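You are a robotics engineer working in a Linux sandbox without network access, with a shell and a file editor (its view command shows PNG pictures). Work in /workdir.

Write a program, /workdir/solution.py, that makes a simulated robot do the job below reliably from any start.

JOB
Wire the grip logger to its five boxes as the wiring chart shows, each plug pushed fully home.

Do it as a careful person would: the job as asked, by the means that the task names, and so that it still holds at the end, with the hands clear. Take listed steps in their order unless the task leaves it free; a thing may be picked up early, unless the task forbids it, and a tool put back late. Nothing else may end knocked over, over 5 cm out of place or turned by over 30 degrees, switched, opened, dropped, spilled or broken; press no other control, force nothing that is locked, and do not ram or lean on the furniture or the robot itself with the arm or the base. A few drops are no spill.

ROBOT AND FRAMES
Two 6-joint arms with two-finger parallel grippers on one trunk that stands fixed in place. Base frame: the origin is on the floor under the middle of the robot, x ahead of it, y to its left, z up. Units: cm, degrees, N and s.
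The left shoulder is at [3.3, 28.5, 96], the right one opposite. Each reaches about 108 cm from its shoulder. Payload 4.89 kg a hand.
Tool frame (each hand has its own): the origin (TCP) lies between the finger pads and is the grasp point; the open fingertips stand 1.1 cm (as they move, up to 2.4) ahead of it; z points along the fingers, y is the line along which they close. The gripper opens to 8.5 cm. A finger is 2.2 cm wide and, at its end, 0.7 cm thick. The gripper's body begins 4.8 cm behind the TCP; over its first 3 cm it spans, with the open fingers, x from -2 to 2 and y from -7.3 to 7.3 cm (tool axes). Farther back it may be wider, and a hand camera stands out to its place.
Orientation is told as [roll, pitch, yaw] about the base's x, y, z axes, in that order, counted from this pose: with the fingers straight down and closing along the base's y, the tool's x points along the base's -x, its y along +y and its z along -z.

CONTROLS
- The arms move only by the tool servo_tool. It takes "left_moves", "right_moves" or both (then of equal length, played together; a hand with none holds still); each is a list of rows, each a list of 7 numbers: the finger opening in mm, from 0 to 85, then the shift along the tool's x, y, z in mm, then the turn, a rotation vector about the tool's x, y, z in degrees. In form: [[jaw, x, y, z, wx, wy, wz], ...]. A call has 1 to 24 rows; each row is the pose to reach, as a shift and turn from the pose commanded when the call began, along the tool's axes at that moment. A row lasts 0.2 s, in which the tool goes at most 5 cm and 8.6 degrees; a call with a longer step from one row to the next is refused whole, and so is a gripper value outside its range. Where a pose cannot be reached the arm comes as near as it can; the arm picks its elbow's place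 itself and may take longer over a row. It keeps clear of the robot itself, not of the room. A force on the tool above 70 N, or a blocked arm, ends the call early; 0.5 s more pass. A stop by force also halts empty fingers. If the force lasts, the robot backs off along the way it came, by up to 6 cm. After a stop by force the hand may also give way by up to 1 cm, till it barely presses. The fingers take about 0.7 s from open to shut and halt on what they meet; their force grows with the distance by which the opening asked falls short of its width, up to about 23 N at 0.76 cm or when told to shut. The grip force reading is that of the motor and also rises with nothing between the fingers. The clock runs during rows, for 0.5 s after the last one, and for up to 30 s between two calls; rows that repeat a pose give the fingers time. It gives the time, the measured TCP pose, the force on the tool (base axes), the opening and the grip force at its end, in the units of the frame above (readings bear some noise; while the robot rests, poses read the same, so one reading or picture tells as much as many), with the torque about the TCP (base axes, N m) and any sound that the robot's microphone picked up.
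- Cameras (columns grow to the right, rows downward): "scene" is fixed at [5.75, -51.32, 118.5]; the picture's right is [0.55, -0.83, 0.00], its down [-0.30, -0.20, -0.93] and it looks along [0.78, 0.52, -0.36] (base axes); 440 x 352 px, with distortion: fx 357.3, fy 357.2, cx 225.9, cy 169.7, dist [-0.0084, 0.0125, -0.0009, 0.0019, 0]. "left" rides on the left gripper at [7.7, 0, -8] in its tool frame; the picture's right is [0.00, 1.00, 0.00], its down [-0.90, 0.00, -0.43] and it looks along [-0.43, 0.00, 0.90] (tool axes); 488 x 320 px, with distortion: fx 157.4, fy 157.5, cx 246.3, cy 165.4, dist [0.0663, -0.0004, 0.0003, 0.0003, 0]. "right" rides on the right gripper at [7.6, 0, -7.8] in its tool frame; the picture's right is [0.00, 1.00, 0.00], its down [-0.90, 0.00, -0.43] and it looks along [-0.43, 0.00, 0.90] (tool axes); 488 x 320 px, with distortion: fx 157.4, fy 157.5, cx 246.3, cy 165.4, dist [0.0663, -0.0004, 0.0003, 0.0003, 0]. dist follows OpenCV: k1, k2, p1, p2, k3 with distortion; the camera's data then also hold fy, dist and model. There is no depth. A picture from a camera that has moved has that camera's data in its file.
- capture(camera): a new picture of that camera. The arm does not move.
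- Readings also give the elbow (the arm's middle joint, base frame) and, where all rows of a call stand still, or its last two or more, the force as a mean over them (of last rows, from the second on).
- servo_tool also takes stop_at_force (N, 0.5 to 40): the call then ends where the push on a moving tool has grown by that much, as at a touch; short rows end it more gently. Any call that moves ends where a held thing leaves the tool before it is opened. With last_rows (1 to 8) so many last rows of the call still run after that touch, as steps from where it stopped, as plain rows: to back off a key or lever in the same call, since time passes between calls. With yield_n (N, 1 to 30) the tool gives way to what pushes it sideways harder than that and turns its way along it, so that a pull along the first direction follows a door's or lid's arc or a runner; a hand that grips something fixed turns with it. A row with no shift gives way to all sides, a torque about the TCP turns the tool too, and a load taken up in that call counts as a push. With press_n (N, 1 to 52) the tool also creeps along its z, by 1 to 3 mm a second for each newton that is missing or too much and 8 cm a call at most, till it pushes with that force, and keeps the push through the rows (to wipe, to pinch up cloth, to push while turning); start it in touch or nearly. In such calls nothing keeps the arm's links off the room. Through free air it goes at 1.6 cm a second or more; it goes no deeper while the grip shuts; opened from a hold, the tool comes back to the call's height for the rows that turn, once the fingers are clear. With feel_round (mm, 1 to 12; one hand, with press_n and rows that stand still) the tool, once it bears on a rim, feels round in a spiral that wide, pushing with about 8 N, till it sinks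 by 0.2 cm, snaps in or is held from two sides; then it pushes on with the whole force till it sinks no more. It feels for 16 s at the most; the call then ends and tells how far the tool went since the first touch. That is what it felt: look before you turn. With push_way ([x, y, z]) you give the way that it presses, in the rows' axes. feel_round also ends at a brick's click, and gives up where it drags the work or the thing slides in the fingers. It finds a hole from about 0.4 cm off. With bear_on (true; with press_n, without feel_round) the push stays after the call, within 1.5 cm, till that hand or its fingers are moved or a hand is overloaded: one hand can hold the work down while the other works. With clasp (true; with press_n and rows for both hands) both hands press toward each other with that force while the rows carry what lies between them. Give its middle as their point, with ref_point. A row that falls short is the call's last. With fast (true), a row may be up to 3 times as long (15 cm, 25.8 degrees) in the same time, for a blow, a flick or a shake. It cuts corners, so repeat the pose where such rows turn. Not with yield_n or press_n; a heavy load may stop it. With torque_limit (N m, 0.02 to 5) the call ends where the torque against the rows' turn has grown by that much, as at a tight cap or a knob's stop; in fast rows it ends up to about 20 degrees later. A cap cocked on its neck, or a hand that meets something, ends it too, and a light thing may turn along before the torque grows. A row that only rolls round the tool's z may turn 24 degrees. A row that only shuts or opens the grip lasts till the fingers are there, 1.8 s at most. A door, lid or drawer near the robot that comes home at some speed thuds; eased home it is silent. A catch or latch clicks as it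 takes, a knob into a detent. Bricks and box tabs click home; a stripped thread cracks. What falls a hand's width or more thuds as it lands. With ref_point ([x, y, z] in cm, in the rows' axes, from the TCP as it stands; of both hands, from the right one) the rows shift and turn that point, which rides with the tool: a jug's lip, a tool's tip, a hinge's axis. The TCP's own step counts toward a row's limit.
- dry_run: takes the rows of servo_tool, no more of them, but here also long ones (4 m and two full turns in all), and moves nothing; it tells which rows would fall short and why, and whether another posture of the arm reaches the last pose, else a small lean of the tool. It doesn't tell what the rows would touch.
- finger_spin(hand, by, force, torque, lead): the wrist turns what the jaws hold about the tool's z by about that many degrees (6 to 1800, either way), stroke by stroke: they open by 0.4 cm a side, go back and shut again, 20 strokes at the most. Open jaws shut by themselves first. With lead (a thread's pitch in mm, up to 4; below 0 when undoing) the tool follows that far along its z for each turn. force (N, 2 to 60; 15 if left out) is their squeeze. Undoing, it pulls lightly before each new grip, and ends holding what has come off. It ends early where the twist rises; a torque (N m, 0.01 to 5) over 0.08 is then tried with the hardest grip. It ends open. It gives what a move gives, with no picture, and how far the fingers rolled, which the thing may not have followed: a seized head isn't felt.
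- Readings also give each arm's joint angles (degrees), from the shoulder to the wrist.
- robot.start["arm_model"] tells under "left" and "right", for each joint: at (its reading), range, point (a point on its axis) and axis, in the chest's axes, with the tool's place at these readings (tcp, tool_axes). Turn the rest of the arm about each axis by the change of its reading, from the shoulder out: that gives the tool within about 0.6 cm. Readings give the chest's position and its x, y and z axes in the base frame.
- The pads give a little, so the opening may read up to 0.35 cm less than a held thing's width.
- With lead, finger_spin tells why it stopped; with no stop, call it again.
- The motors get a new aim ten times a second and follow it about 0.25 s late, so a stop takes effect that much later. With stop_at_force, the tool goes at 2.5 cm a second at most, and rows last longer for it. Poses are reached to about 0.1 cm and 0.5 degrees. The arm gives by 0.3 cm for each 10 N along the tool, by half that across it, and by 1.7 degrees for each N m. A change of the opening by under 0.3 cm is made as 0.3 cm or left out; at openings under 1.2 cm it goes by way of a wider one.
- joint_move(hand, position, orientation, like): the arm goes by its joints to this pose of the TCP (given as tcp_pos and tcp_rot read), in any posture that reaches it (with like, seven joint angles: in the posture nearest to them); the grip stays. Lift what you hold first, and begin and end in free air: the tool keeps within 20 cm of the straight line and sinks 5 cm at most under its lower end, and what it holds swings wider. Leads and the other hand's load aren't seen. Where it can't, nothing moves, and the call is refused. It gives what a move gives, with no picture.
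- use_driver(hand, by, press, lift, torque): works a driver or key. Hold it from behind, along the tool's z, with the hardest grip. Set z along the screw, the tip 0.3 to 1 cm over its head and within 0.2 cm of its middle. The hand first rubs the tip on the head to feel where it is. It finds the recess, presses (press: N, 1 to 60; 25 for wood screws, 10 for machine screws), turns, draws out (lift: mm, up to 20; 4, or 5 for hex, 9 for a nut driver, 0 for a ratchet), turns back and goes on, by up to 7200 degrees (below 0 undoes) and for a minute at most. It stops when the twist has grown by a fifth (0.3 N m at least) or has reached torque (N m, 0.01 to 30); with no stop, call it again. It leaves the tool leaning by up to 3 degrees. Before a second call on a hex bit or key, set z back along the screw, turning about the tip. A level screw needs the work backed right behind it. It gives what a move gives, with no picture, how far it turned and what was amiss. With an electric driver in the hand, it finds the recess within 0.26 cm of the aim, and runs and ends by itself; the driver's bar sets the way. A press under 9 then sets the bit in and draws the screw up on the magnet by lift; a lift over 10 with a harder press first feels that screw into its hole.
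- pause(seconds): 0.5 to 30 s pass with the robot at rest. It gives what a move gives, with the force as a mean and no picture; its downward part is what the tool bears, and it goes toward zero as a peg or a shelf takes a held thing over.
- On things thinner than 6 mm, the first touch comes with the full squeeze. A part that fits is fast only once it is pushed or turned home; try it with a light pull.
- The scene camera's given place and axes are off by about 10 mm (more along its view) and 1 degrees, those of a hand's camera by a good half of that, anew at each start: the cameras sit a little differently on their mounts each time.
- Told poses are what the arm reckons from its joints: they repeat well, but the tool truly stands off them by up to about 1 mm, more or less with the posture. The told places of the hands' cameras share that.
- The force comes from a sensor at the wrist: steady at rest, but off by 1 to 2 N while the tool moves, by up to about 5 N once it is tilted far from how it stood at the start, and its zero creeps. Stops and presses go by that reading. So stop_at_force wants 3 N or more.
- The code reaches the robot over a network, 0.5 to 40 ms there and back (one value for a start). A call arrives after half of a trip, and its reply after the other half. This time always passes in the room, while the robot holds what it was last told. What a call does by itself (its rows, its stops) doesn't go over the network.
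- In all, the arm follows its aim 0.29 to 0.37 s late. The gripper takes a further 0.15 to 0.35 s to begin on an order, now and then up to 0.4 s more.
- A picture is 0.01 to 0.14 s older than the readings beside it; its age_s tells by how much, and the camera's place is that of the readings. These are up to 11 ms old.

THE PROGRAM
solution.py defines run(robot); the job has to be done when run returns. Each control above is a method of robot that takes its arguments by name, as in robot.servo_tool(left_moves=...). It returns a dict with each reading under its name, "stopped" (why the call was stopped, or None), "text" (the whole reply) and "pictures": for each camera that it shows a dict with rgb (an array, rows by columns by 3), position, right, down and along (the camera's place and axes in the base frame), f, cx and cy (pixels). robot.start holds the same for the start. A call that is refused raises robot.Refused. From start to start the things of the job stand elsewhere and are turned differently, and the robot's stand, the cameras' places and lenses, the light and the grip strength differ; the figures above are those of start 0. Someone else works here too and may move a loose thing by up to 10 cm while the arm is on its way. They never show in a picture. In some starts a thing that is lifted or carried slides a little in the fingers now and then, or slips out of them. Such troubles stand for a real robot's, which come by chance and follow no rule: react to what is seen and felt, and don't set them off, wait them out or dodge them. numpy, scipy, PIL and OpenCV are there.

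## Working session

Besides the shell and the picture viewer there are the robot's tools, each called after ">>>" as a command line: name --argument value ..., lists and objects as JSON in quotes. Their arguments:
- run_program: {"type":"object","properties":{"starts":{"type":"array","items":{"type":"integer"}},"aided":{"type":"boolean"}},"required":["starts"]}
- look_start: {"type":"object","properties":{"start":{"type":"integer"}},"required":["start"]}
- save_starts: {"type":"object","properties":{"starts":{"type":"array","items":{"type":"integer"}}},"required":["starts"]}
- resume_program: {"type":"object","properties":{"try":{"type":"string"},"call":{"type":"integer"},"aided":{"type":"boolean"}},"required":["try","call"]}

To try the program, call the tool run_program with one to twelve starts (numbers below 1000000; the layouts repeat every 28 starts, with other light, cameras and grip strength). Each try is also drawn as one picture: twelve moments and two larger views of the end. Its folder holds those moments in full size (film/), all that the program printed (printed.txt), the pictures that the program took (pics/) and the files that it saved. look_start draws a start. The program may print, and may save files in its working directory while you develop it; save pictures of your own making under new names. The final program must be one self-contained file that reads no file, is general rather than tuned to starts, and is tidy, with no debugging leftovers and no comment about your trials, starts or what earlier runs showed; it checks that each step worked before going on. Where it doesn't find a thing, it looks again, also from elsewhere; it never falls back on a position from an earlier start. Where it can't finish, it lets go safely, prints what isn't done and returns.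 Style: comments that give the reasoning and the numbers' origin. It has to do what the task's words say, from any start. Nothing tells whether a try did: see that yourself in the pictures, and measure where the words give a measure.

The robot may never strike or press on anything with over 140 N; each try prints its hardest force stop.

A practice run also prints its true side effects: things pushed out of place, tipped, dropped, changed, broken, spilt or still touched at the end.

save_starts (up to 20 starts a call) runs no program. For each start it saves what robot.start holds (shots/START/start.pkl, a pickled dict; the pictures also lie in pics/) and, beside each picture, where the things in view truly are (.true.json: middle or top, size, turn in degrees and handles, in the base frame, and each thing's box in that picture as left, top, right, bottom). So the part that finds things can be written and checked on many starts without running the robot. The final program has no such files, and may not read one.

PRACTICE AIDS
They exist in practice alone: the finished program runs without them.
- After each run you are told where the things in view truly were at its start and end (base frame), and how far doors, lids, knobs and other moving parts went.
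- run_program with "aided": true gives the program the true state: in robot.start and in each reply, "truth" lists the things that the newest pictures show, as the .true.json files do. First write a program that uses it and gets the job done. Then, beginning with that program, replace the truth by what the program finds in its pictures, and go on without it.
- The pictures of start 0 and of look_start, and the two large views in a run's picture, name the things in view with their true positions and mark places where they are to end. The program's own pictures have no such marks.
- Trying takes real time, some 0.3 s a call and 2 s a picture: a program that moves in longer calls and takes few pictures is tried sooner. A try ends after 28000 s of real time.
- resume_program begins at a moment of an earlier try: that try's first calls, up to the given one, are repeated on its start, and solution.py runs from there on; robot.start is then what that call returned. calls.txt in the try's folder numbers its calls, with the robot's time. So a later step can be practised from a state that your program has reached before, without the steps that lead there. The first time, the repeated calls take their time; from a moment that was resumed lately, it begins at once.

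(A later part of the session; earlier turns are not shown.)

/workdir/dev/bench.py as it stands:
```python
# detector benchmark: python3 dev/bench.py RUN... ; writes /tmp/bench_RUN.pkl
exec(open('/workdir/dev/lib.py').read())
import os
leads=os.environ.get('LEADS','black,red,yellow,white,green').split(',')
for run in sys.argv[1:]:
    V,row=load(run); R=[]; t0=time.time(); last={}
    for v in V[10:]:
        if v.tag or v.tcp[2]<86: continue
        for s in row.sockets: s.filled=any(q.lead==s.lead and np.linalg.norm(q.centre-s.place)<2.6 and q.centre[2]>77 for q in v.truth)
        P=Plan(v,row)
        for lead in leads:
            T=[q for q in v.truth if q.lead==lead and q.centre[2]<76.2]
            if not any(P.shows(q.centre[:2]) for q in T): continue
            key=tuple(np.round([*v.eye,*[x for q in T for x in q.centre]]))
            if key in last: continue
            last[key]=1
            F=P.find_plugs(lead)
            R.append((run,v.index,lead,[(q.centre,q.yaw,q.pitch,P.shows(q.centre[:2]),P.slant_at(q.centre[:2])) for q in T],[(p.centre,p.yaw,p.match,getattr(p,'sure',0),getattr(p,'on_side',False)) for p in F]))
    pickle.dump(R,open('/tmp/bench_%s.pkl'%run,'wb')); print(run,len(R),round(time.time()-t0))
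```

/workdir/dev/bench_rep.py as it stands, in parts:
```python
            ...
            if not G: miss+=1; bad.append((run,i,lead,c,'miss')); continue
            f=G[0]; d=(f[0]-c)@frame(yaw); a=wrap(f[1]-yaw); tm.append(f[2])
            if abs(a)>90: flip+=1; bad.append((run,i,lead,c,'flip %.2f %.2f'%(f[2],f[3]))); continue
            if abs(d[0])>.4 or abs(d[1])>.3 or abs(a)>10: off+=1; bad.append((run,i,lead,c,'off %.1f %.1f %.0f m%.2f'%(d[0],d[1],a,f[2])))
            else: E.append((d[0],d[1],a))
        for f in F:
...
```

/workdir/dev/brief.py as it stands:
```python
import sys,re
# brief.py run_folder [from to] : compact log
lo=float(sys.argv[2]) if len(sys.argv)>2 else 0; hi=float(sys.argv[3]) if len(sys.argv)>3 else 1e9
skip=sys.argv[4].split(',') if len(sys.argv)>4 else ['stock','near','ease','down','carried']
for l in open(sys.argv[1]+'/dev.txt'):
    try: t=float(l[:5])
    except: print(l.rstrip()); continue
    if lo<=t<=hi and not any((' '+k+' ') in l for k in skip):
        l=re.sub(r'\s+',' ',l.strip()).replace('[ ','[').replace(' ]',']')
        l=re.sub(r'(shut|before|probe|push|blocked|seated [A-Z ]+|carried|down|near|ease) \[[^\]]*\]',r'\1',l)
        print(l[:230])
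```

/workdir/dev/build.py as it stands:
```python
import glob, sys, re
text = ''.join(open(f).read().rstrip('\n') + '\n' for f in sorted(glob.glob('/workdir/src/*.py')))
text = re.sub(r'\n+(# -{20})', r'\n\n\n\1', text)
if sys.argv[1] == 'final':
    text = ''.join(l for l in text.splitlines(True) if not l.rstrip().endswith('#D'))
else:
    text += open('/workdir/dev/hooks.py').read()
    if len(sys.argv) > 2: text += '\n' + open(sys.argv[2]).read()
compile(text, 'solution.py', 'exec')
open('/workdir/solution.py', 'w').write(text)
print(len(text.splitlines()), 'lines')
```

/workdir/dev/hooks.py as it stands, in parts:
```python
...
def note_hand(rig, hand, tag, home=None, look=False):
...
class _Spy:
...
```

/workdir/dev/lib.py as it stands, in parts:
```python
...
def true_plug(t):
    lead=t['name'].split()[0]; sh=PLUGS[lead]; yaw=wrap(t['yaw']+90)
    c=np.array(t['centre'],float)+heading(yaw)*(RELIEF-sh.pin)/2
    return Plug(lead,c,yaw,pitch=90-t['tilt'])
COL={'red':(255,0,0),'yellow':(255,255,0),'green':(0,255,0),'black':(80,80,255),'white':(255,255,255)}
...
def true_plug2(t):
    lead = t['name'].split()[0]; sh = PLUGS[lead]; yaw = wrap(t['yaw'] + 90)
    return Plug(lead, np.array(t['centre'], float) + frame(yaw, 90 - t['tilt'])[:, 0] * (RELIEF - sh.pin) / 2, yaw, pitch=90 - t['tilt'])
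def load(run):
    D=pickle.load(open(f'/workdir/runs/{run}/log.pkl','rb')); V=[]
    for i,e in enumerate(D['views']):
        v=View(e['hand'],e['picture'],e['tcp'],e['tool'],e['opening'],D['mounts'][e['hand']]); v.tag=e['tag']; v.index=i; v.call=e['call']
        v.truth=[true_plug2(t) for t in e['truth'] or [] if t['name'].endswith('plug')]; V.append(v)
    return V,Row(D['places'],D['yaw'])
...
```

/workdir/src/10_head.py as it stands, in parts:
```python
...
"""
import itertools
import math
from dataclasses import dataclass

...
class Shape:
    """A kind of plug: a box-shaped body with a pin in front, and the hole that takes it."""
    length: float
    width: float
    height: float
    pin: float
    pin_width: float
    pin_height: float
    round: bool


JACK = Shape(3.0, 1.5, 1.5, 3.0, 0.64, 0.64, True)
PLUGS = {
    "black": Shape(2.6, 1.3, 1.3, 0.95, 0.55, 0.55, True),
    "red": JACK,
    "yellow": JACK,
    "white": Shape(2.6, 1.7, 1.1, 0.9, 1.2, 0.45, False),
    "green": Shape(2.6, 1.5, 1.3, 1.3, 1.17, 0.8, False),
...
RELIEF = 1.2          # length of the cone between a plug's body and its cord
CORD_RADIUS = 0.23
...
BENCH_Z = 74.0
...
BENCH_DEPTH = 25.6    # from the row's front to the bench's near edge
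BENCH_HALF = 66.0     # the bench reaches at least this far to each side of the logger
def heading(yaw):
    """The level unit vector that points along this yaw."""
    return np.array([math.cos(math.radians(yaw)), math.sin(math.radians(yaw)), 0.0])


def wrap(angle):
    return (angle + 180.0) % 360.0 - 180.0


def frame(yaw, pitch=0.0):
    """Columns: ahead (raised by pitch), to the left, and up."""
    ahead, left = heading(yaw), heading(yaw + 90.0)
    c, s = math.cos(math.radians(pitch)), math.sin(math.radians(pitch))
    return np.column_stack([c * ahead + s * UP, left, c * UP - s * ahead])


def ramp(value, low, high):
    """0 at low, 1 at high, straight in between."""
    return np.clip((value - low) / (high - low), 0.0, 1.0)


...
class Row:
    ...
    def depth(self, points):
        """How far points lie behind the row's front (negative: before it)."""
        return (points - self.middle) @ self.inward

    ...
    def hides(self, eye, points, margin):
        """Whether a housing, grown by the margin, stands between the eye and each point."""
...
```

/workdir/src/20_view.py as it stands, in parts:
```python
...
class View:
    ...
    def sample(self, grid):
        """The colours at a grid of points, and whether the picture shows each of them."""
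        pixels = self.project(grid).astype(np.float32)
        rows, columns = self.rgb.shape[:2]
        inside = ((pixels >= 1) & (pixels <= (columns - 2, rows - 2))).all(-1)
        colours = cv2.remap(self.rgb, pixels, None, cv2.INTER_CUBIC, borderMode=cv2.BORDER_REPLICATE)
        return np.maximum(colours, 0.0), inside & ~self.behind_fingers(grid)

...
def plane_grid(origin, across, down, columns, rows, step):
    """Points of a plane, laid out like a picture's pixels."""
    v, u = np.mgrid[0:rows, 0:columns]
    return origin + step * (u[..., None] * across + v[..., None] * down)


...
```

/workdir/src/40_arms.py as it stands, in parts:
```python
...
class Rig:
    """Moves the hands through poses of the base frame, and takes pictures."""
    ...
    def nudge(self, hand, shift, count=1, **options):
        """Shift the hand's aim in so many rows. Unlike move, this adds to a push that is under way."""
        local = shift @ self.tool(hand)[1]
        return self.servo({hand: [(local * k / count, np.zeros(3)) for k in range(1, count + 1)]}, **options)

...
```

View /workdir/view/b.png

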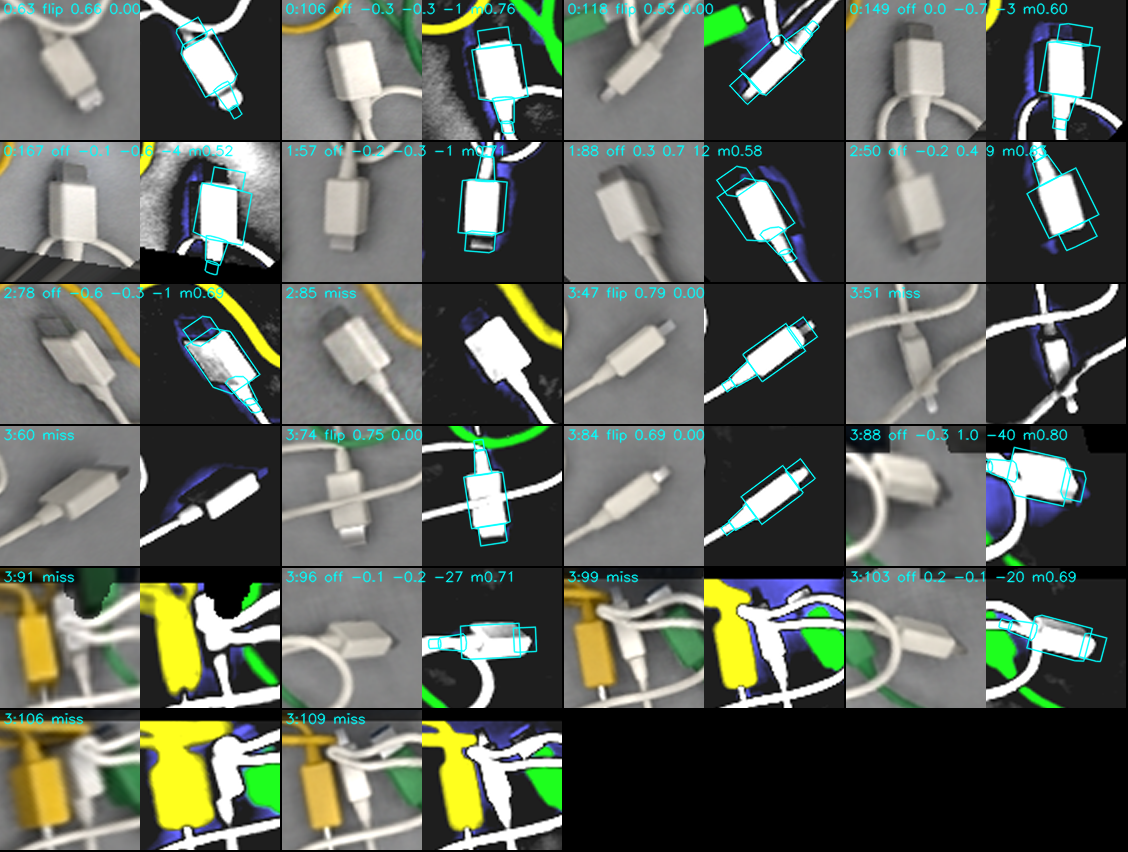

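View /workdir/view/a.png

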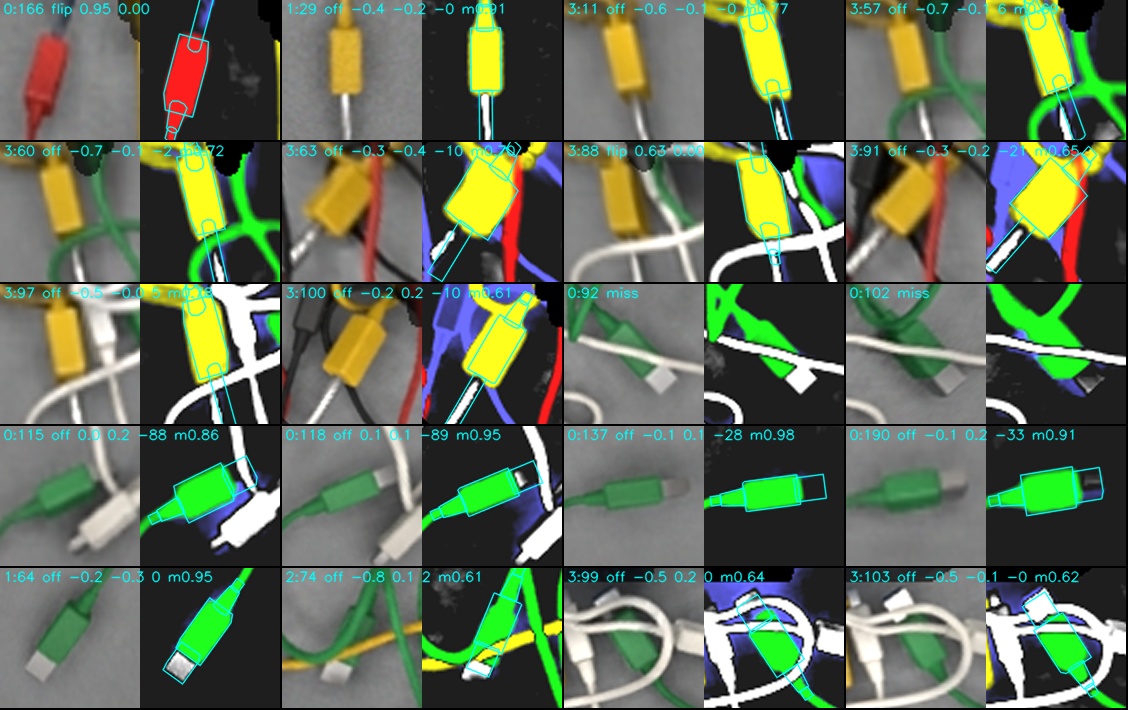

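```bash
cd /workdir; python3 - <<'EOF'
import re,glob
for f in sorted(glob.glob('runs/009_*/dev.txt')):
    lead='';o=''
    for l in open(f):
        l=re.sub(r'\s+',' ',l.strip()).replace('[ ','[').replace(' ]',']'); w=l.split(' ')
        if len(w)<3: continue
        if w[2]=='TASK': lead=w[3]
        F=re.search(r'F \[(\S+) (\S+) (\S+)\]',l); rel=re.search(r'rel \[(\S+)',l); off=re.search(r'off \[(\S+) (\S+) (\S+)\] dyaw (\S+) pitch (\S+)',l)
        if w[2]=='before': o='%s %s %-6s off %s dy %s p %s F0 %s'%(f[14],w[1],lead,off and off[1],off and off[4],off and off[5],F[1])
        if w[2] in('probe','push','ease'): o+=' | %s %s'%(rel[1],F[1])
        if w[2] in('ease','blocked'): print(o, w[2]=='blocked' and 'B' or '')
EOF
```

```text
0 c33 black  off 0.73 dy -1 p 0 F0 -0.1 | -0.6 -6. | 0.13 -18.6 | 0.11 -6.5 
0 c55 black  off 0.75 dy 0 p 0 F0 -0.4 | -0.61 -6.8 | 0.25 -18.2 | 0.21 -1.4 
0 c78 red    off 0.62 dy 0 p 0 F0 0.1 | -2.5 -1.1 | 0.06 -21.5 | 0.05 -7. 
0 c129 yellow off 0.65 dy -1 p 0 F0 0. | -2.49 -0.6 | 0.05 -23.9 | 0.04 -7.5 
0 c151 yellow off 0.88 dy -1 p 0 F0 -0.5 | -2.53 -0.6 | -0.13 -27.3 | -0.15 -12. 
0 c174 white  off 0.83 dy -1 p 1 F0 0.1 | -0.58 -8.2 | 0.06 -24.7 | 0.04 -10.4 
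0 c197 white  off 1.14 dy -1 p 0 F0 0. | -0.74 -14.1 B
0 c218 white  off 1.32 dy -1 p 2 F0 -0.3 | -0.86 -15.1 B
0 c239 white  off 1.2 dy 0 p 3 F0 -0.1 | -0.72 -14. B
0 c261 green  off 1.16 dy -0 p 0 F0 -0.5 | -0.94 -6.8 | -0.12 -29.1 | -0.15 -14.5 
0 c286 red    off 0.68 dy 0 p -6 F0 0.1 | -2.86 -10.6 B
0 c338 green  off 1.92 dy -0 p -28 F0 0. | -1.47 -19. B
0 c397 white  off 1.54 dy 1 p 8 F0 -0.4 | -1.04 -23.3 B
0 c478 red    off 0.82 dy -0 p 0 F0 -0.7 | -2.43 -0.8 | -2.19 -1.3 | -2.4 4.7 
0 c520 red    off 1.6 dy 97 p 3 F0 -0.4 | -2.49 -1. | 0.13 -20.3 | 0.12 -4.2 
0 c541 white  off 1.25 dy 1 p 8 F0 -0.6 | -0.93 -15.3 B
0 c562 white  off 1.06 dy -1 p 5 F0 -0.9 | -0.69 -11.2 B
1 c39 red    off 0.6 dy 0 p -1 F0 0.3 | -2.55 -1.6 | 0.01 -23.5 | -0. -9.2 
1 c62 red    off 0.52 dy 0 p -3 F0 0.5 | -2.54 -2.3 | -0.23 11. | -0.69 11.9 
1 c87 yellow off 0.76 dy 0 p 0 F0 0.2 | -2.43 -1. | -0.07 -29.9 | -0.09 -11.7 
1 c109 yellow off 0.69 dy 0 p 0 F0 0. | -2.48 -1.4 | -0.09 -28.3 | -0.1 -11.9 
1 c180 white  off 0.91 dy -1 p 1 F0 0.7 | -0.54 -9.1 | 0.01 -26.3 | -0.02 -12.6 
1 c201 white  off 0.9 dy -180 p -2 F0 0.3 | -0.77 -16.4 B
1 c222 white  off 1.03 dy 0 p 0 F0 0.1 | -0.72 -10.9 B
1 c258 green  off 0.97 dy 0 p 0 F0 0.6 | -1.02 -7.1 | -0.07 -27.4 | -0.1 -12.3 
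1 c280 green  off 1.06 dy 0 p -8 F0 0.5 | -1.49 -26. B
1 c315 green  off 0.94 dy 0 p -2 F0 1.4 | -0.86 -3.7 | -0.1 -26. | -0.13 -11.3 
1 c342 white  off 0.88 dy -1 p 0 F0 0.5 | -0.69 -13.6 B
1 c369 white  off 0.97 dy 0 p 1 F0 0.3 | -0.65 -12.1 | -0.12 -29.1 | -0.14 -14.5 
2 c33 black  off 0.92 dy 0 p 0 F0 0.1 | -0.67 -7. | 0.04 -21. | 0.02 -7.3 
2 c58 red    off 0.68 dy 0 p 0 F0 0.5 | -2.47 -0.7 | 0.04 -25.4 | 0.03 -11.4 
2 c79 red    off 0.72 dy 0 p 0 F0 -0.2 | -2.44 -1.3 | 0.03 -23.9 | 0.02 -7.5 
2 c105 yellow off 0.71 dy 0 p 0 F0 0.3 | -2.5 -0.3 | 0.01 -28.6 | 0. -11.8 
2 c127 yellow off 0.58 dy 0 p 0 F0 0.5 | -2.43 0.5 | 0.1 -19.3 | 0.09 -4.7 
2 c153 white  off 0.91 dy 0 p -1 F0 0.6 | -0.65 -8.5 | 0.05 -23.6 | 0.02 -7. 
2 c174 white  off 1.33 dy -1 p 0 F0 0.5 | -0.76 -8.6 B
2 c200 green  off 0.95 dy 0 p -1 F0 0.4 | -0.91 -5.1 | 0.03 -23.2 | -0. -6.9 
3 c39 black  off 0.98 dy -1 p 2 F0 -0.5 | -0.64 -9.7 | -0.08 -28.4 | -0.11 -14.5 
3 c66 red    off 0.61 dy 0 p 0 F0 -0.2 | -2.43 -0.4 | 0.02 -26.2 | 0.01 -11.7 
3 c87 red    off 0.54 dy -1 p 0 F0 -0.2 | -2.44 -1.4 | -0.03 -27.2 | 0.1 -5.8 
3 c113 white  off 0.97 dy -1 p 0 F0 0.2 | -0.69 -13. B
3 c149 green  off 1. dy 0 p 0 F0 0. | -0.86 -3.9 | -0.07 -28.5 | -0.1 -12.3 
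3 c207 green  off 0.89 dy -3 p 21 F0 -0.3 | -1. -8.4 | 0.59 -5.7 | 0.23 -0.2 
3 c229 green  off 1.16 dy 0 p 3 F0 -0.1 | -0.81 -4.4 | -0.08 -29.1 | -0.11 -15.2 
```

```bash
cd /workdir; python3 dev/brief.py runs/009_start1 185 212 | cut -c1-200; sed -n 198,206p runs/009_start1/calls.txt | cut -c1-150
```

```text
186 c109 before F [0. 1.2 0.8] w 1.51 v41 TRUE yellow [81.3 -25.4 77.5] off [0.69 -0.11 -1.99] dyaw 0 pitch 0
189 c111 probe F [-1.4 -2. 1.3] w 1.48 rel [-2.48 -0.05 0.04]
192 c112 push F [-28.3 -5.3 6.5] w 1.48 rel [-0.09 -0.05 0.06]
198 c118 seated RIGHT FINGER F [0.6 2. 0.6] w 2.47 v43 TRUE yellow [85. -25.5 77.6] off [-6.74 -0.21 -10.56] dyaw -0 pitch 0
200 c120 TASK black [80.49 0. 74.65] -177 POWER
198 355.5 s servo_tool
199 355.5 s capture
200 357.4 s servo_tool
201 357.4 s capture
202 358.3 s servo_tool
203 359.8 s servo_tool
204 359.8 s capture
205 361.1 s servo_tool
206 364.1 s servo_tool
```

```bash
cd /workdir; grep -E " c(19[0-9]|20[0-5]) " runs/009_start1/dev.txt | tr -s ' ' | cut -c1-220; python3 - <<'EOF'
exec(open('/workdir/dev/lib.py').read())
V,row=load('009_start1'); print([(s.name,s.place) for s in row.sockets if s.lead=='white'])
EOF
```

```text
 339 c191 stock v63 b(80,0,-178)0.62 w(73,-43,-121)0.86[!0.1 0.1 -0.1 -180] g(67,-38,144)0.89 g(74,-29,144)0.76
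 339 c191 TASK white [ 73.2 -43.12 74.55] -121 VIDEO
 344 c193 stock v64 b(80,0,-178)0.62 g(67,-38,144)0.89 g(74,-29,144)0.76 w(73,-43,-121)0.94[!0.1 0.0 -0.1 -180]
 344 c193 pick white right [ 73.74 -42.42 76.74] -121 6.0 False
 349 c195 down [ 73.71 -42.4 76.81] F [-0.2 -0.5 2.7] w 3.17 
 350 c197 shut [ 73.69 -42.37 76.85] F [-1.5 0.4 5.2] w 1.72 v65 TRUE white [ 73.17 -43.17 74.61] off [ 0.95 -0.04 -2.24] dyaw -180 pitch 2
 356 c199 carried [ 82.63 -11.23 82.82] F [0.4 0.5 1.2] w 1.69 v66 TRUE white [ 83.55 -11.3 80.59] off [ 0.92 -0.06 -2.23] dyaw 179 pitch -2
 357 c201 before [ 82.65 -11.22 79.82] F [0.3 0.4 1.3] w 1.69 v67 TRUE white [ 83.55 -11.3 77.59] off [ 0.9 -0.08 -2.23] dyaw -180 pitch -2
 358 c202 near [ 83.15 -11.17 79.84] F [-4.5 0. -0.2] w 1.69 rel [-1.23 0.03 -0.02]
 360 c203 probe [ 83.61 -11.25 79.87] F [-16.4 -4. 3.3] w 1.69 rel [-0.77 -0.05 0.01]
 360 c204 blocked [ 83.61 -11.25 79.87] F [-16.4 -4. 3.3] w 1.69 v68 TRUE white [ 84.45 -11.4 77.6 ] off [ 0.84 -0.15 -2.27] dyaw 180 pitch 0
 361 c205 lay [ 74.5 -14.18 74.55] 0.0
[('VIDEO', array([ 86.51, -11.2 ,  77.56])), ('CAMERA', array([ 86.49, -35.29,  77.58]))]
```

```bash
cd /workdir; cat > dev/x_push.py <<'EOF'
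def run(robot):
    rig = Rig(_Spy(robot)); _S['rig'] = rig; h = 'right'; rig.jaws[h] = 0.0
    x = np.array([1.0, 0, 0])
    for d in (0.3, 0.3, 0.3, 0.2, -0.9, -0.1, -0.1, -0.1, -0.1, -0.1, -0.1, -0.1):
        rig.nudge(h, d * x, 2); note_hand(rig, h, 'd%.1f' % d, look=True)
    print(open('dev.txt').read())
EOF
python3 dev/build.py dev dev/x_push.py
```

```text
1171 lines
```

>>> resume_program --try "009_start1" --call 204 --aided true

```text
start 1: the program ran to its end; ended at 373 s after 24 calls; force stops 0; side effects: lg white lead b is still touched; picture: runs/010_start1/film.png
truly, at the start (base frame, cm): black lead middle [82.7, 7.4, 74.4]; black plug middle [80.6, -0.2, 74.6], turned 94.0 degrees; black plug middle [79.9, 11.1, 74.6], turned 94.0 degrees; red lead middle [78.3, 25.3, 74.3]; red plug middle [69.1, 19.0, 74.7], turned 94.0 degrees; red plug middle [68.3, 30.3, 74.7], turned 94.0 degrees; yellow lead middle [77.7, -8.7, 74.3]; yellow plug middle [68.4, -14.5, 74.7], turned 91.0 degrees; yellow plug middle [68.3, -3.1, 74.7], turned 91.0 degrees; white lead middle [81.9, -47.5, 74.4]; white plug middle [74.8, -56.5, 74.5], turned 86.0 degrees; white plug middle [75.0, -45.1, 74.6], turned 86.0 degrees; green lead middle [76.9, -32.7, 74.3]; green plug middle [67.0, -38.4, 74.6], turned 54.0 degrees; green plug middle [73.7, -29.5, 74.7], turned 57.0 degrees
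truly, at the end (base frame, cm): black lead middle [82.7, 7.4, 74.4]; black plug middle [80.6, -0.2, 74.6], turned 94.0 degrees; black plug middle [79.9, 11.1, 74.6], turned 94.0 degrees; red lead middle [77.3, 1.5, 76.4]; red plug middle [85.1, -2.6, 77.6], turned -90.0 degrees; red plug middle [85.9, 12.5, 77.6], turned -90.0 degrees; yellow lead middle [78.3, -12.6, 76.0]; yellow plug middle [85.9, -7.0, 77.6], turned -90.0 degrees; yellow plug middle [85.9, -25.5, 77.6], turned -90.0 degrees; white lead middle [76.5, -20.4, 78.1]; white plug middle [85.0, -35.4, 77.6], turned -91.0 degrees; white plug middle [84.7, -11.4, 77.5], turned 90.0 degrees; green lead middle [77.1, -32.7, 74.3]; green plug middle [67.6, -38.7, 74.6], turned 54.0 degrees; green plug middle [73.7, -29.5, 74.7], turned 57.0 degrees; wiring chart middle [115.9, 1.4, 87.3], turned -98.0 degrees
  361 c2     d0.3 [ 84.01 -11.23  79.87] F [-13.   -3.3   2.5] w 1.69   v0 TRUE white [ 84.95 -11.4   77.6 ] off [ 0.94 -0.17 -2.27] dyaw 180 pitch 0
  362 c4     d0.3 [ 84.03 -11.23  79.89] F [-23.2  -5.5   3.8] w 1.69   v1 TRUE white [ 84.95 -11.4   77.6 ] off [ 0.92 -0.17 -2.29] dyaw 180 pitch 0
  363 c6     d0.3 [ 84.11 -11.24  79.86] F [-28.1  -5.2   4.2] w 1.69   v2 TRUE white [ 84.95 -11.4   77.6 ] off [ 0.84 -0.16 -2.26] dyaw 180 pitch 0
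  364 c8     d0.2 [ 84.25 -11.24  79.82] F [-29.5  -5.    4.8] w 1.69   v3 TRUE white [ 84.95 -11.4   77.6 ] off [ 0.7  -0.16 -2.22] dyaw 180 pitch 0
  365 c10     d-0.9 [ 84.19 -11.24  79.77] F [-2.1 -1.2 -1.4] w 1.69   v4 TRUE white [ 84.85 -11.4   77.49] off [ 0.66 -0.16 -2.28] dyaw 180 pitch -2
  366 c12     d-0.1 [ 84.18 -11.24  79.76] F [ 0.  -2.5 -2. ] w 1.69   v5 TRUE white [ 84.85 -11.4   77.49] off [ 0.67 -0.16 -2.27] dyaw 180 pitch -2
  368 c14     d-0.1 [ 84.17 -11.24  79.75] F [ 1.8 -0.9 -2.6] w 1.69   v6 TRUE white [ 84.85 -11.4   77.49] off [ 0.68 -0.16 -2.26] dyaw 180 pitch -2
  369 c16     d-0.1 [ 84.16 -11.25  79.74] F [ 5.8 -0.1 -3.3] w 1.69   v7 TRUE white [ 84.85 -11.4   77.49] off [ 0.69 -0.15 -2.25] dyaw 180 pitch -2
  370 c18     d-0.1 [ 84.14 -11.24  79.74] F [ 8.1 -0.8 -3.5] w 1.69   v8 TRUE white [ 84.85 -11.4   77.49] off [ 0.71 -0.16 -2.25] dyaw 180 pitch -2
  371 c20     d-0.1 [ 83.97 -11.25  79.75] F [ 6.9 -1.4 -2.9] w 1.69   v9 TRUE white [ 84.75 -11.4   77.49] off [ 0.78 -0.15 -2.26] dyaw 180 pitch -2
  372 c22     d-0.1 [ 83.93 -11.25  79.75] F [ 8.3 -1.  -3. ] w 1.69   v10 TRUE white [ 84.65 -11.4   77.49] off [ 0.72 -0.15 -2.26] dyaw 180 pitch -2
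  373 c24     d-0.1 [ 83.87 -11.25  79.73] F [ 8.3 -1.1 -2.9] w 1.69   v11 TRUE white [ 84.55 -11.4   77.49] off [ 0.68 -0.15 -2.24] dyaw 180 pitch -2
```

```bash
cd /workdir; cp -r src dev/src_v1; export OMP_NUM_THREADS=1 OPENBLAS_NUM_THREADS=1; cat > src/30_plugs.py <<'EOF'

# ------------------------------------------------------------------ finding the plugs

PLAN_STEP = 0.1
PLAN_Z = BENCH_Z + 0.5    # between the middle of a lying cord and that of a lying plug
BOX_CORNERS = np.array([[x, y, z] for z in (0.5, -0.5) for x in (-0.5, 0.5) for y in (-0.5, 0.5)])


@dataclass(eq=False)
class Plug:
    lead: str
    centre: np.ndarray    # of the body
    yaw: float            # the way that the pin points
    on_side: bool = False
    match: float = 1.0

    @property
    def shape(self):
        return PLUGS[self.lead].rolled() if self.on_side else PLUGS[self.lead]

    def parts(self):
        axes = frame(self.yaw)
        return [self.centre + part @ axes.T for part in plug_parts(self.shape)]


def lying_plug(lead, xy, yaw, on_side=False):
    plug = Plug(lead, np.array([xy[0], xy[1], BENCH_Z]), wrap(yaw), on_side)
    plug.centre[2] += plug.shape.height / 2
    return plug


def seated_plug(socket, row, gap=0.0):
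    """The plug as it sits in its socket, with a gap between its body and the plate."""
    return Plug(socket.lead, socket.place - (socket.shape.length / 2 + gap) * row.inward, row.yaw)


@functools.cache
def plug_parts(shape):
    """Corners of the body (its top first), the relief, the cord's beginning and the pin."""
    def ring(x, radius):
        return [(x, radius * math.cos(a), radius * math.sin(a)) for a in np.arange(8) * math.pi / 4]

    rear, front = -shape.length / 2, shape.length / 2
    body = BOX_CORNERS * (np.array([shape.length, shape.width, shape.height]) - 0.06)  # round edges
    relief = ring(rear, 0.43) + ring(rear - RELIEF, 0.29)
    cord = ring(rear - RELIEF, CORD_RADIUS) + ring(rear - RELIEF - 0.8, CORD_RADIUS)
    if shape.round:
        pin = ring(front, shape.pin_width / 2) + ring(front + shape.pin, shape.pin_width / 2)
    else:
        pin = BOX_CORNERS * (shape.pin, shape.pin_width, shape.pin_height) + (front + shape.pin / 2, 0, 0)
    return [np.array(part) for part in (body, relief, cord, pin)]


def outside_by(corners, points):
    """How far 2-D points lie outside the convex hull of the corners (negative: inside)."""
    hull = corners[cv2.convexHull(corners.astype(np.float32), returnPoints=False).ravel()]
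    sides = np.roll(hull, -1, axis=0) - hull
    normals = sides[:, ::-1] * (1, -1) / np.maximum(np.linalg.norm(sides, axis=1), 1e-9)[:, None]
    return (points @ normals.T - (hull * normals).sum(1)).max(-1)


def disc(diameter):
    return cv2.getStructuringElement(cv2.MORPH_ELLIPSE, (round(diameter / PLAN_STEP) | 1,) * 2)


def lead_colours(tint):
    """How much of each lead's colour (0 to 1) there is in colours given relative to the bench's.

    Each ramp's middle lies half way between the grey bench and the lead, so that an edge is
    found in the same place in a sharp picture and in a soft one.
    """
    red, green, blue = np.moveaxis(tint, -1, 0)
    light = tint.mean(-1)
    scale = np.maximum(light, 0.5)
    plain = 1.0 - ramp((tint.max(-1) - tint.min(-1)) / scale, 0.25, 0.45)
    black = ramp(light, 0.8, 0.5) * plain
    # The lamps' sheen makes a black plug's top as light as a shadow, but its edges stay dark.
    sheen = np.minimum(cv2.morphologyEx(black, cv2.MORPH_CLOSE, disc(1.3)), ramp(light, 0.88, 0.74) * plain)
    return {
        "red": ramp((red - 1.8 * green + 0.8 * blue) / scale, 0.15, 0.9) * (red > green),
        "yellow": ramp((green - blue) / scale, 0.15, 0.65) * ramp((red - green) / scale, -0.15, 0.0),
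        "green": ramp((green - red) / scale, 0.12, 0.6) * ramp((green - blue) / scale, 0.0, 0.15),
        "black": np.maximum(black, sheen),
        "white": ramp(light, 1.06, 1.3) * plain,
    }


class Plan:
    """A view redrawn on the bench top, with the colour of each lead marked in it."""

    def __init__(self, view, row):
        self.view = view
        self.corner = np.array([row.middle[0] - BENCH_DEPTH, view.eye[1] - 34.0, PLAN_Z])
        self.grid = plane_grid(self.corner, heading(0.0), heading(90.0), 350, 680, PLAN_STEP)
        colours, shown = view.sample(self.grid)
        on_bench = view.eye + (self.grid - view.eye) * (BENCH_Z - view.eye[2]) / (PLAN_Z - view.eye[2])
        shown &= ~row.hides(view.eye, on_bench, 0.25) & (row.depth(on_bench) > -BENCH_DEPTH + 0.3)
        shown &= np.abs(on_bench[..., 1] - row.middle[1]) < BENCH_HALF
        # Flatter than about 25 degrees a plug is a few pixels long and hides what lies behind it.
        self.shown = shown & (self.slant(self.grid[..., :2]) < 2.1)
        self.tint = (colours / self.bench_colours(colours)).astype(np.float32)
        self.colours = {lead: c * self.shown for lead, c in lead_colours(self.tint).items()}
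        self.unseated = self.shown & ~self.covered_by(
            [seated_plug(socket, row) for socket in row.sockets if socket.filled], 0.3)

    def bench_colours(self, colours):
        """The bare bench's colour at each place, so that soft shadows and the cast drop out."""
        usual = np.median(colours[self.shown], axis=0) if self.shown.any() else np.ones(3)
        local = np.broadcast_to(np.maximum(usual, 1.0), colours.shape)
        for darkest, brightest in ((0.6, 1.2), (0.78, 1.1)):
            tint = colours / local
            light = tint.mean(-1)
            bare = self.shown & (light > darkest) & (light < brightest) & (np.ptp(tint, axis=-1) < 0.15)
            bare = cv2.erode(bare.astype(np.float32), np.ones((3, 3)))
            weight = cv2.GaussianBlur(bare, (0, 0), 13.0)[..., None]
            total = cv2.GaussianBlur(colours * bare[..., None], (0, 0), 13.0)
            local = (total + 0.01 * local) / (weight + 0.01)
        return np.maximum(local, 1.0)

    def cast(self, points):
        """Where points appear in the plan (x, y), as seen from the camera."""
        eye = self.view.eye
        return eye[:2] + (points[..., :2] - eye[:2]) * (PLAN_Z - eye[2]) / (points[..., 2:] - eye[2])

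    def cells(self, xy):
        return (xy - self.corner[:2]) / PLAN_STEP

    def covered_by(self, plugs, margin):
        mask = np.zeros(self.shown.shape, np.uint8)
        for part in itertools.chain(*(plug.parts() for plug in plugs)):
            cells = np.round(self.cells(self.cast(part))).astype(np.int32)
            cv2.fillConvexPoly(mask, cv2.convexHull(cells), 1)
        return cv2.dilate(mask, disc(2 * margin)) > 0

    def window(self, xy, reach):
        column, line = np.round(self.cells(xy)).astype(int)
        n = int(reach / PLAN_STEP)
        return (slice(max(line - n, 0), max(line + n + 1, 0)),
                slice(max(column - n, 0), max(column + n + 1, 0)))

    def slant(self, xy):
        return np.linalg.norm(xy - self.view.eye[:2], axis=-1) / (self.view.eye[2] - PLAN_Z)

    def shows(self, xy):
        """Whether a plug at this place would be in plain sight."""
        shown = self.unseated[self.window(xy, 1.5)]
        return shown.size > 600 and shown.mean() > 0.9 and self.slant(xy) < 1.0

    def trust(self, lead, shown):
        """Where a plug would show: another lead may lie over it. Black also stands for shadows."""
        others = [colour for other, colour in self.colours.items() if other not in (lead, "black")]
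        return shown * (1.0 - np.max(others, axis=0))

    def find_plugs(self, lead):
        """The loose plugs of this colour that lie in sight, best match first."""
        trust = self.trust(lead, self.unseated)
        filled = (self.colours[lead] * trust + 0.45 * (1.0 - trust))[::2, ::2].astype(np.float32)
        # A bar of 2.4 by 1.1 cm fits into any body, but not into cords, which are 0.5 cm thick.
        y, x = np.mgrid[-7:8, -7:8] * 2 * PLAN_STEP
        yaws, scores = np.arange(0.0, 180.0, 15.0), []
        for c, s, _ in map(heading, yaws):
            bar = ramp(np.abs(c * x + s * y), 1.3, 1.1) * ramp(np.abs(c * y - s * x), 0.65, 0.45)
            scores.append(cv2.filter2D(filled, -1, bar / bar.sum(), borderType=cv2.BORDER_CONSTANT))
        best, plugs = cv2.GaussianBlur(np.max(scores, axis=0), (0, 0), 1.0), []
        for _ in range(6):
            line, column = np.unravel_index(best.argmax(), best.shape)
            if best[line, column] < 0.62:
                break
            cv2.circle(best, (int(column), int(line)), 9, 0.0, -1)
            patch = Patch(self, lead, self.grid[2 * line, 2 * column, :2], trust)
            plugs.append(patch.best_plug())
        found = []
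        for plug in sorted(plugs, key=lambda p: -p.match):
            if plug.match > 0.5 and all(np.linalg.norm(plug.centre - p.centre) > 1.4 for p in found):
                found.append(plug)
        return found


class Patch:
    """The part of a plan round one plug, to which that plug's outline is fitted."""

    def __init__(self, plan, lead, xy, trust):
        near = plan.window(xy, 5.0)
        self.plan, self.lead, self.xy = plan, lead, xy
        self.points = plan.grid[near][..., :2].reshape(-1, 2)
        self.colour, self.trust = plan.colours[lead][near].ravel(), trust[near].ravel()
        self.odd = ramp(np.abs(plan.tint[near].mean(-1) - 1.0), 0.05, 0.2).ravel()

    def outline(self, plug, use=slice(None)):
        """How far the points lie outside the body's coloured part, the body, the tail and the pin."""
        body, relief, cord, pin = map(self.plan.cast, plug.parts())
        points = self.points[use]
        whole = outside_by(body, points)
        # The sides of a white plug are as grey as the bench.
        lit = outside_by(body[:4], points) if self.lead == "white" else whole
        tail = np.minimum(outside_by(relief, points), outside_by(cord, points))
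        return lit, whole, tail, outside_by(pin, points)

    def misfit(self, plug, use):
        lit, whole, tail, pin = self.outline(plug, use)
        least, most = (0.5 - 0.5 * np.tanh(np.minimum(body, tail) / 0.14) for body in (lit, whole))
        colour = self.colour[use]
        # Colour outside the outline counts less, as the cord may lie there. The chrome pin may
        # show any colour.
        miss = np.maximum(least - colour, 0.0) + 0.6 * np.maximum(colour - most, 0.0)
        return miss * self.trust[use] * (0.3 + 0.7 * ramp(pin, -0.05, 0.15))

    def match(self, plug):
        """Near 1 for a filled body in a bare rim, with its cord behind and its pin in front."""
        lit, whole, tail, pin = self.outline(plug)

        def share(region, unseen, values=self.colour):
            mixed = values * self.trust + unseen * (1.0 - self.trust)
            return mixed[region].mean() if region.any() else unseen

        ahead = (self.points - self.plan.cast(plug.centre)) @ heading(plug.yaw)[:2]
        rim = (whole > 0.15) & (whole < 0.5) & (tail > 0.15) & (pin > 0.1)
        bare_pin = (pin < -0.05) & (whole > 0.15)
        beyond_pin = (pin > 0.15) & (pin < 0.5) & (ahead > plug.shape.length / 2 + plug.shape.pin)
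        return (1.5 * share(lit < -0.1, 0.7) - 0.5 - 0.6 * share(rim, 0.2)
                + 0.35 * (share((tail < -0.05) & (whole > 0.1), 0.7) - 1.0)
                + 0.1 * (share(bare_pin, 0.7, self.odd) - 1.0) - 0.2 * share(beyond_pin, 0.1)
                - 0.2 * share(bare_pin, 0.1) * (self.lead not in ("white", "black")))

    def refine(self, start):
        def posed(values):
            return lying_plug(self.lead, values[:2], values[2], start.on_side)

        values = np.array([*start.centre[:2], start.yaw])
        for margin, every in ((0.8, 5), (0.45, 2)):
            _, whole, tail, _ = self.outline(posed(values))
            use = np.flatnonzero(np.minimum(whole, tail) < margin)[::every]
            if len(use) > 10:
                values = least_squares(lambda v: self.misfit(posed(v), use), values, x_scale=(1, 1, 30),
                                       loss="soft_l1", f_scale=0.3, max_nfev=12, xtol=1e-4, ftol=1e-3).x
        plug = posed(values)
        plug.match = self.match(plug)
        return plug

    def best_plug(self):
        """Try the plug all round, and refine the likeliest ways, each also turned end for end."""
        eye, height = self.plan.view.eye, PLUGS[self.lead].height
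        z = BENCH_Z + (height if self.lead == "white" else height / 2)
        xy = self.xy + (eye[:2] - self.xy) * (z - PLAN_Z) / (eye[2] - PLAN_Z)
        sparse = np.flatnonzero(np.linalg.norm(self.points - self.xy, axis=1) < 3.2)[::5]
        rough = min(range(0, 360, 15), key=lambda yaw: np.square(
            self.misfit(lying_plug(self.lead, xy, yaw), sparse)).sum())
        plug = max((self.refine(lying_plug(self.lead, xy, rough + half)) for half in (0.0, 180.0)),
                   key=lambda p: p.match)
        if self.lead == "white" and plug.match < 0.85:
            plug = max([plug] + [self.refine(lying_plug(self.lead, plug.centre, plug.yaw + half, True))
                                 for half in (0.0, 180.0)], key=lambda p: p.match - 0.08 * p.on_side)
        return plug
EOF
python3 - <<'EOF'
import re
p='/workdir/src/10_head.py'; s=open(p).read()
s=s.replace("import itertools\n","import functools\nimport itertools\n").replace("from dataclasses import dataclass","from dataclasses import dataclass, replace")
s=s.replace("    round: bool\n","""    round: bool

    def rolled(self):
        return replace(self, width=self.height, height=self.width,
                       pin_width=self.pin_height, pin_height=self.pin_width)
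""")
open(p,'w').write(s)
p='/workdir/dev/lib.py'; s=open(p).read()
s=s.replace("""    return Plug(lead,c,yaw,pitch=90-t['tilt'])""","""    p=Plug(lead,c,yaw); p.pitch=90-t['tilt']; return p""")
s=s.replace("""    return Plug(lead, np.array(t['centre'], float) + frame(yaw, 90 - t['tilt'])[:, 0] * (RELIEF - sh.pin) / 2, yaw, pitch=90 - t['tilt'])""","""    p=Plug(lead, np.array(t['centre'], float) + frame(yaw, 90 - t['tilt'])[:, 0] * (RELIEF - sh.pin) / 2, yaw); p.pitch=90 - t['tilt']; return p""")
open(p,'w').write(s)
p='/workdir/dev/bench.py'; s=open(p).read()
s=s.replace('slant_at','slant'); open(p,'w').write(s)
EOF
(python3 dev/bench.py 009_start0 009_start2 & python3 dev/bench.py 009_start1 009_start3; wait); python3 dev/bench_rep.py white,black
```

```text
009_start0 115 153
009_start2 62 111
009_start1 80 141
009_start3 116 198
black n 120 miss 2 flip 15 off 24 mean [-0.15 -0.07 -0.4 ] sd [0.1  0.12 1.56] match pct [0.55 0.67 0.83] FP 26 [0.7  0.66 0.64 0.63 0.63 0.6 ]
red n 51 miss 0 flip 2 off 0 mean [-0.09 -0.02 -0.36] sd [0.1  0.09 0.69] match pct [0.72 0.78 0.84] FP 0 []
yellow n 82 miss 0 flip 0 off 22 mean [-0.19 -0.05  0.32] sd [0.1  0.11 1.22] match pct [0.69 0.8  0.88] FP 10 [0.64 0.63 0.6  0.58 0.58 0.57]
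white n 134 miss 14 flip 29 off 18 mean [-0.1  -0.01  0.75] sd [0.09 0.14 3.01] match pct [0.72 0.86 0.9 ] FP 7 [0.88 0.64 0.53 0.52 0.52 0.51]
green n 109 miss 10 flip 1 off 12 mean [-0.09 -0.02  0.28] sd [0.11 0.11 1.54] match pct [0.64 0.73 0.81] FP 0 []
112
```

View /workdir/view/a.png

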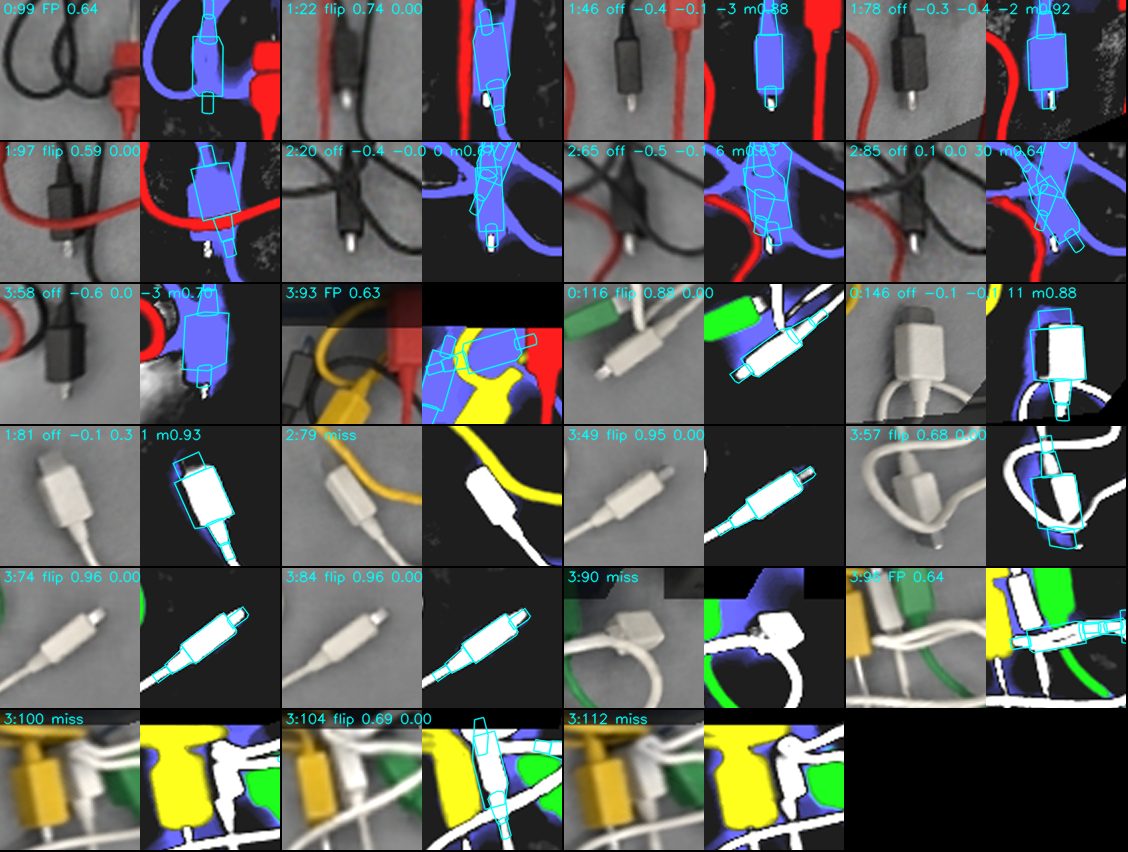

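```bash
cd /workdir; export OMP_NUM_THREADS=1 OPENBLAS_NUM_THREADS=1; python3 - <<'EOF'
p='/workdir/src/30_plugs.py'; s=open(p).read()
i=s.index("    def trust(self, lead, shown):")
s=s[:i]+'''    def evidence(self, lead, shown):
        """A lead's colour, with 0.5 wherever another lead or something else is in the way."""
        others = [colour for other, colour in self.colours.items() if other not in (lead, "black")]
        trust = shown * (1.0 - np.max(others, axis=0))
        evidence = 0.5 + (self.colours[lead] - 0.5) * trust
        if lead == "black":
            # Shadows are black too, but have no chrome pin that shines out of them.
            shine = cv2.morphologyEx(self.tint.min(-1), cv2.MORPH_TOPHAT, disc(0.9))
            evidence = evidence - 1.5 * ramp(shine, 0.1, 0.45) * shown * (1.0 - self.colours[lead])
        return evidence.astype(np.float32)

    def template(self, plug):
        """Weights round a plug's place that sum its evidence to about 1 where it truly is.

        They ask for a filled body in a bare rim, the tail behind it and none of its colour in front.
        """
        middle = self.corner[:2] + np.round(self.cells(self.cast(plug.centre))) * PLAN_STEP
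        offsets = np.moveaxis(np.mgrid[-TEMPLATE:TEMPLATE + 1, -TEMPLATE:TEMPLATE + 1][::-1], 0, -1)
        points = middle + PLAN_STEP * offsets
        corners = [self.cast(part) for part in plug.parts()]
        body, relief, cord, pin = (outside_by(part, points) for part in corners)
        # The sides of a white plug are as grey as the bench, and its pin may be as white as its top.
        white = plug.lead == "white"
        lit = outside_by(corners[0][:4], points) if white else body
        tail = np.minimum(relief, cord)

        def inside(distance, by=0.0):
            return ramp(distance + by, 0.08, -0.08)

        def outside(distance, by):
            return ramp(distance - by, -0.08, 0.08)

        ahead = (points - self.cast(plug.centre)) @ heading(plug.yaw)[:2] - plug.shape.length / 2
        regions = (
            (1.0, inside(lit)), (0.3, inside(lit) * outside(lit, -0.3)), (0.35, inside(tail) * outside(body, 0.1)),
            (-0.55, outside(body, 0.05) * inside(body, -0.45) * outside(tail, 0.1) * outside(pin, 0.05)),
            (-0.2 * (not white), inside(pin) * outside(body, 0.1)),
            (-0.2 * white, outside(pin, 0.1) * inside(pin, -0.5) * (ahead > plug.shape.pin)))
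        return sum(weight * region / max(region.sum(), 1.0) for weight, region in regions).astype(np.float32)

    def slide(self, plug, evidence, reach):
        """The plug, shifted by up to so many cells to where it fits the evidence best."""
        middle = np.round(self.cells(self.cast(plug.centre)))
        patch = cv2.getRectSubPix(evidence, (2 * (TEMPLATE + reach) + 1,) * 2, tuple(map(float, middle)))
        score = cv2.matchTemplate(patch, self.template(plug), cv2.TM_CCORR)
        weight = np.maximum(score - score.max() + 0.02, 0.0)
        shift = (np.array(ndimage.center_of_mass(weight))[::-1] - reach) * PLAN_STEP
        eye_z = self.view.eye[2]
        shift *= (eye_z - plug.centre[2]) / (eye_z - PLAN_Z)
        return replace(plug, centre=plug.centre + (*shift, 0.0), match=float(score.max()) - MATCH_BASE[plug.lead])

    def fit_plug(self, lead, xy, evidence):
        """The plug that best explains the evidence round a place, lying flat or on its side."""
        def best(plugs, reach):
            return max((self.slide(plug, evidence, reach) for plug in plugs), key=lambda p: p.match)

        def turned(plug, *angles):
            return [replace(plug, yaw=wrap(plug.yaw + angle)) for angle in angles]

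        rough = best(turned(lying_plug(lead, xy, 0.0), *range(0, 360, 15)), 12)
        ways = turned(rough, 0.0, 180.0)
        if lead == "white":
            ways += [lying_plug(lead, way.centre, way.yaw, on_side=True) for way in ways]
        plug = max((best(turned(way, -8, -4, 0, 4, 8), 8) for way in ways),
                   key=lambda p: p.match - 0.05 * p.on_side)
        return best(turned(plug, -3, -1.5, 0, 1.5, 3), 3)

    def find_plugs(self, lead):
        """The loose plugs of this colour that lie in sight, best match first."""
        evidence = self.evidence(lead, self.unseated)
        # A bar of 2.4 by 1.1 cm fits into any body, but not into cords, which are 0.5 cm thick.
        y, x = np.mgrid[-7:8, -7:8] * 2 * PLAN_STEP
        scores = []
        for c, s, _ in map(heading, range(0, 180, 15)):
            bar = ramp(np.abs(c * x + s * y), 1.3, 1.1) * ramp(np.abs(c * y - s * x), 0.65, 0.45)
            scores.append(cv2.filter2D(evidence[::2, ::2], -1, bar / bar.sum(), borderType=cv2.BORDER_CONSTANT))
        thick, plugs = cv2.GaussianBlur(np.max(scores, axis=0), (0, 0), 1.0), []
        for _ in range(6):
            line, column = np.unravel_index(thick.argmax(), thick.shape)
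            if thick[line, column] < 0.62:
                break
            cv2.circle(thick, (int(column), int(line)), 10, 0.0, -1)
            plugs.append(self.fit_plug(lead, self.grid[2 * line, 2 * column, :2], evidence))
        found = []
        for plug in sorted(plugs, key=lambda p: -p.match):
            if plug.match > 0.45 and all(np.linalg.norm(plug.centre - p.centre) > 1.4 for p in found):
                found.append(plug)
        return found
'''
s=s.replace("BOX_CORNERS = np.array([[x, y, z] for z","TEMPLATE = 36             # cells to each side of a plug's middle\nMATCH_BASE = dict.fromkeys(PLUGS, 0.55) | {'black': 0.7}\nBOX_CORNERS = np.array([[x, y, z] for z")
open(p,'w').write(s)
p='/workdir/dev/bench_rep.py'; s=open(p).read()
s=s.replace("f=G[0]; d=(f[0]-c)@frame(yaw); a=wrap(f[1]-yaw); tm.append(f[2])","""f=G[0]; d=(f[0]-c)@frame(yaw); a=wrap(f[1]-yaw); tm.append(f[2])
            if lead in('white','green') and (f[4] or c[2]>74.8 or (run,lead) in (('009_start0','green'),) and i>100): continue""")
s=s.replace("else: E.append((d[0],d[1],a))","elif slant<.3: E.append((d[0],d[1],a))")
open(p,'w').write(s)
EOF
(python3 dev/bench.py 009_start0 009_start2 & python3 dev/bench.py 009_start1 009_start3; wait); python3 dev/bench_rep.py white,black
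```

```text
009_start0 115 183
009_start2 62 119
009_start1 80 162
009_start3 116 238
black n 120 miss 6 flip 5 off 16 mean [-0.06 -0.05 -0.2 ] sd [0.11 0.11 1.04] match pct [0.48 0.72 0.81] FP 25 [0.7  0.66 0.64 0.59 0.59 0.57]
red n 51 miss 0 flip 2 off 0 mean [-0.04 -0.02 -0.11] sd [0.12 0.11 0.7 ] match pct [0.7  0.78 0.82] FP 0 []
yellow n 82 miss 0 flip 0 off 20 mean [-0.11 -0.02 -0.18] sd [0.09 0.14 1.72] match pct [0.7  0.77 0.85] FP 17 [0.67 0.64 0.64 0.62 0.57 0.55]
white n 134 miss 7 flip 6 off 3 mean [-0.05  0.03  0.17] sd [0.07 0.13 0.94] match pct [0.59 0.88 0.95] FP 63 [0.73 0.72 0.72 0.7  0.69 0.68]
green n 109 miss 7 flip 0 off 5 mean [-0.07  0.05  0.17] sd [0.1  0.11 0.87] match pct [0.55 0.68 0.78] FP 2 [0.59 0.49]
65
```

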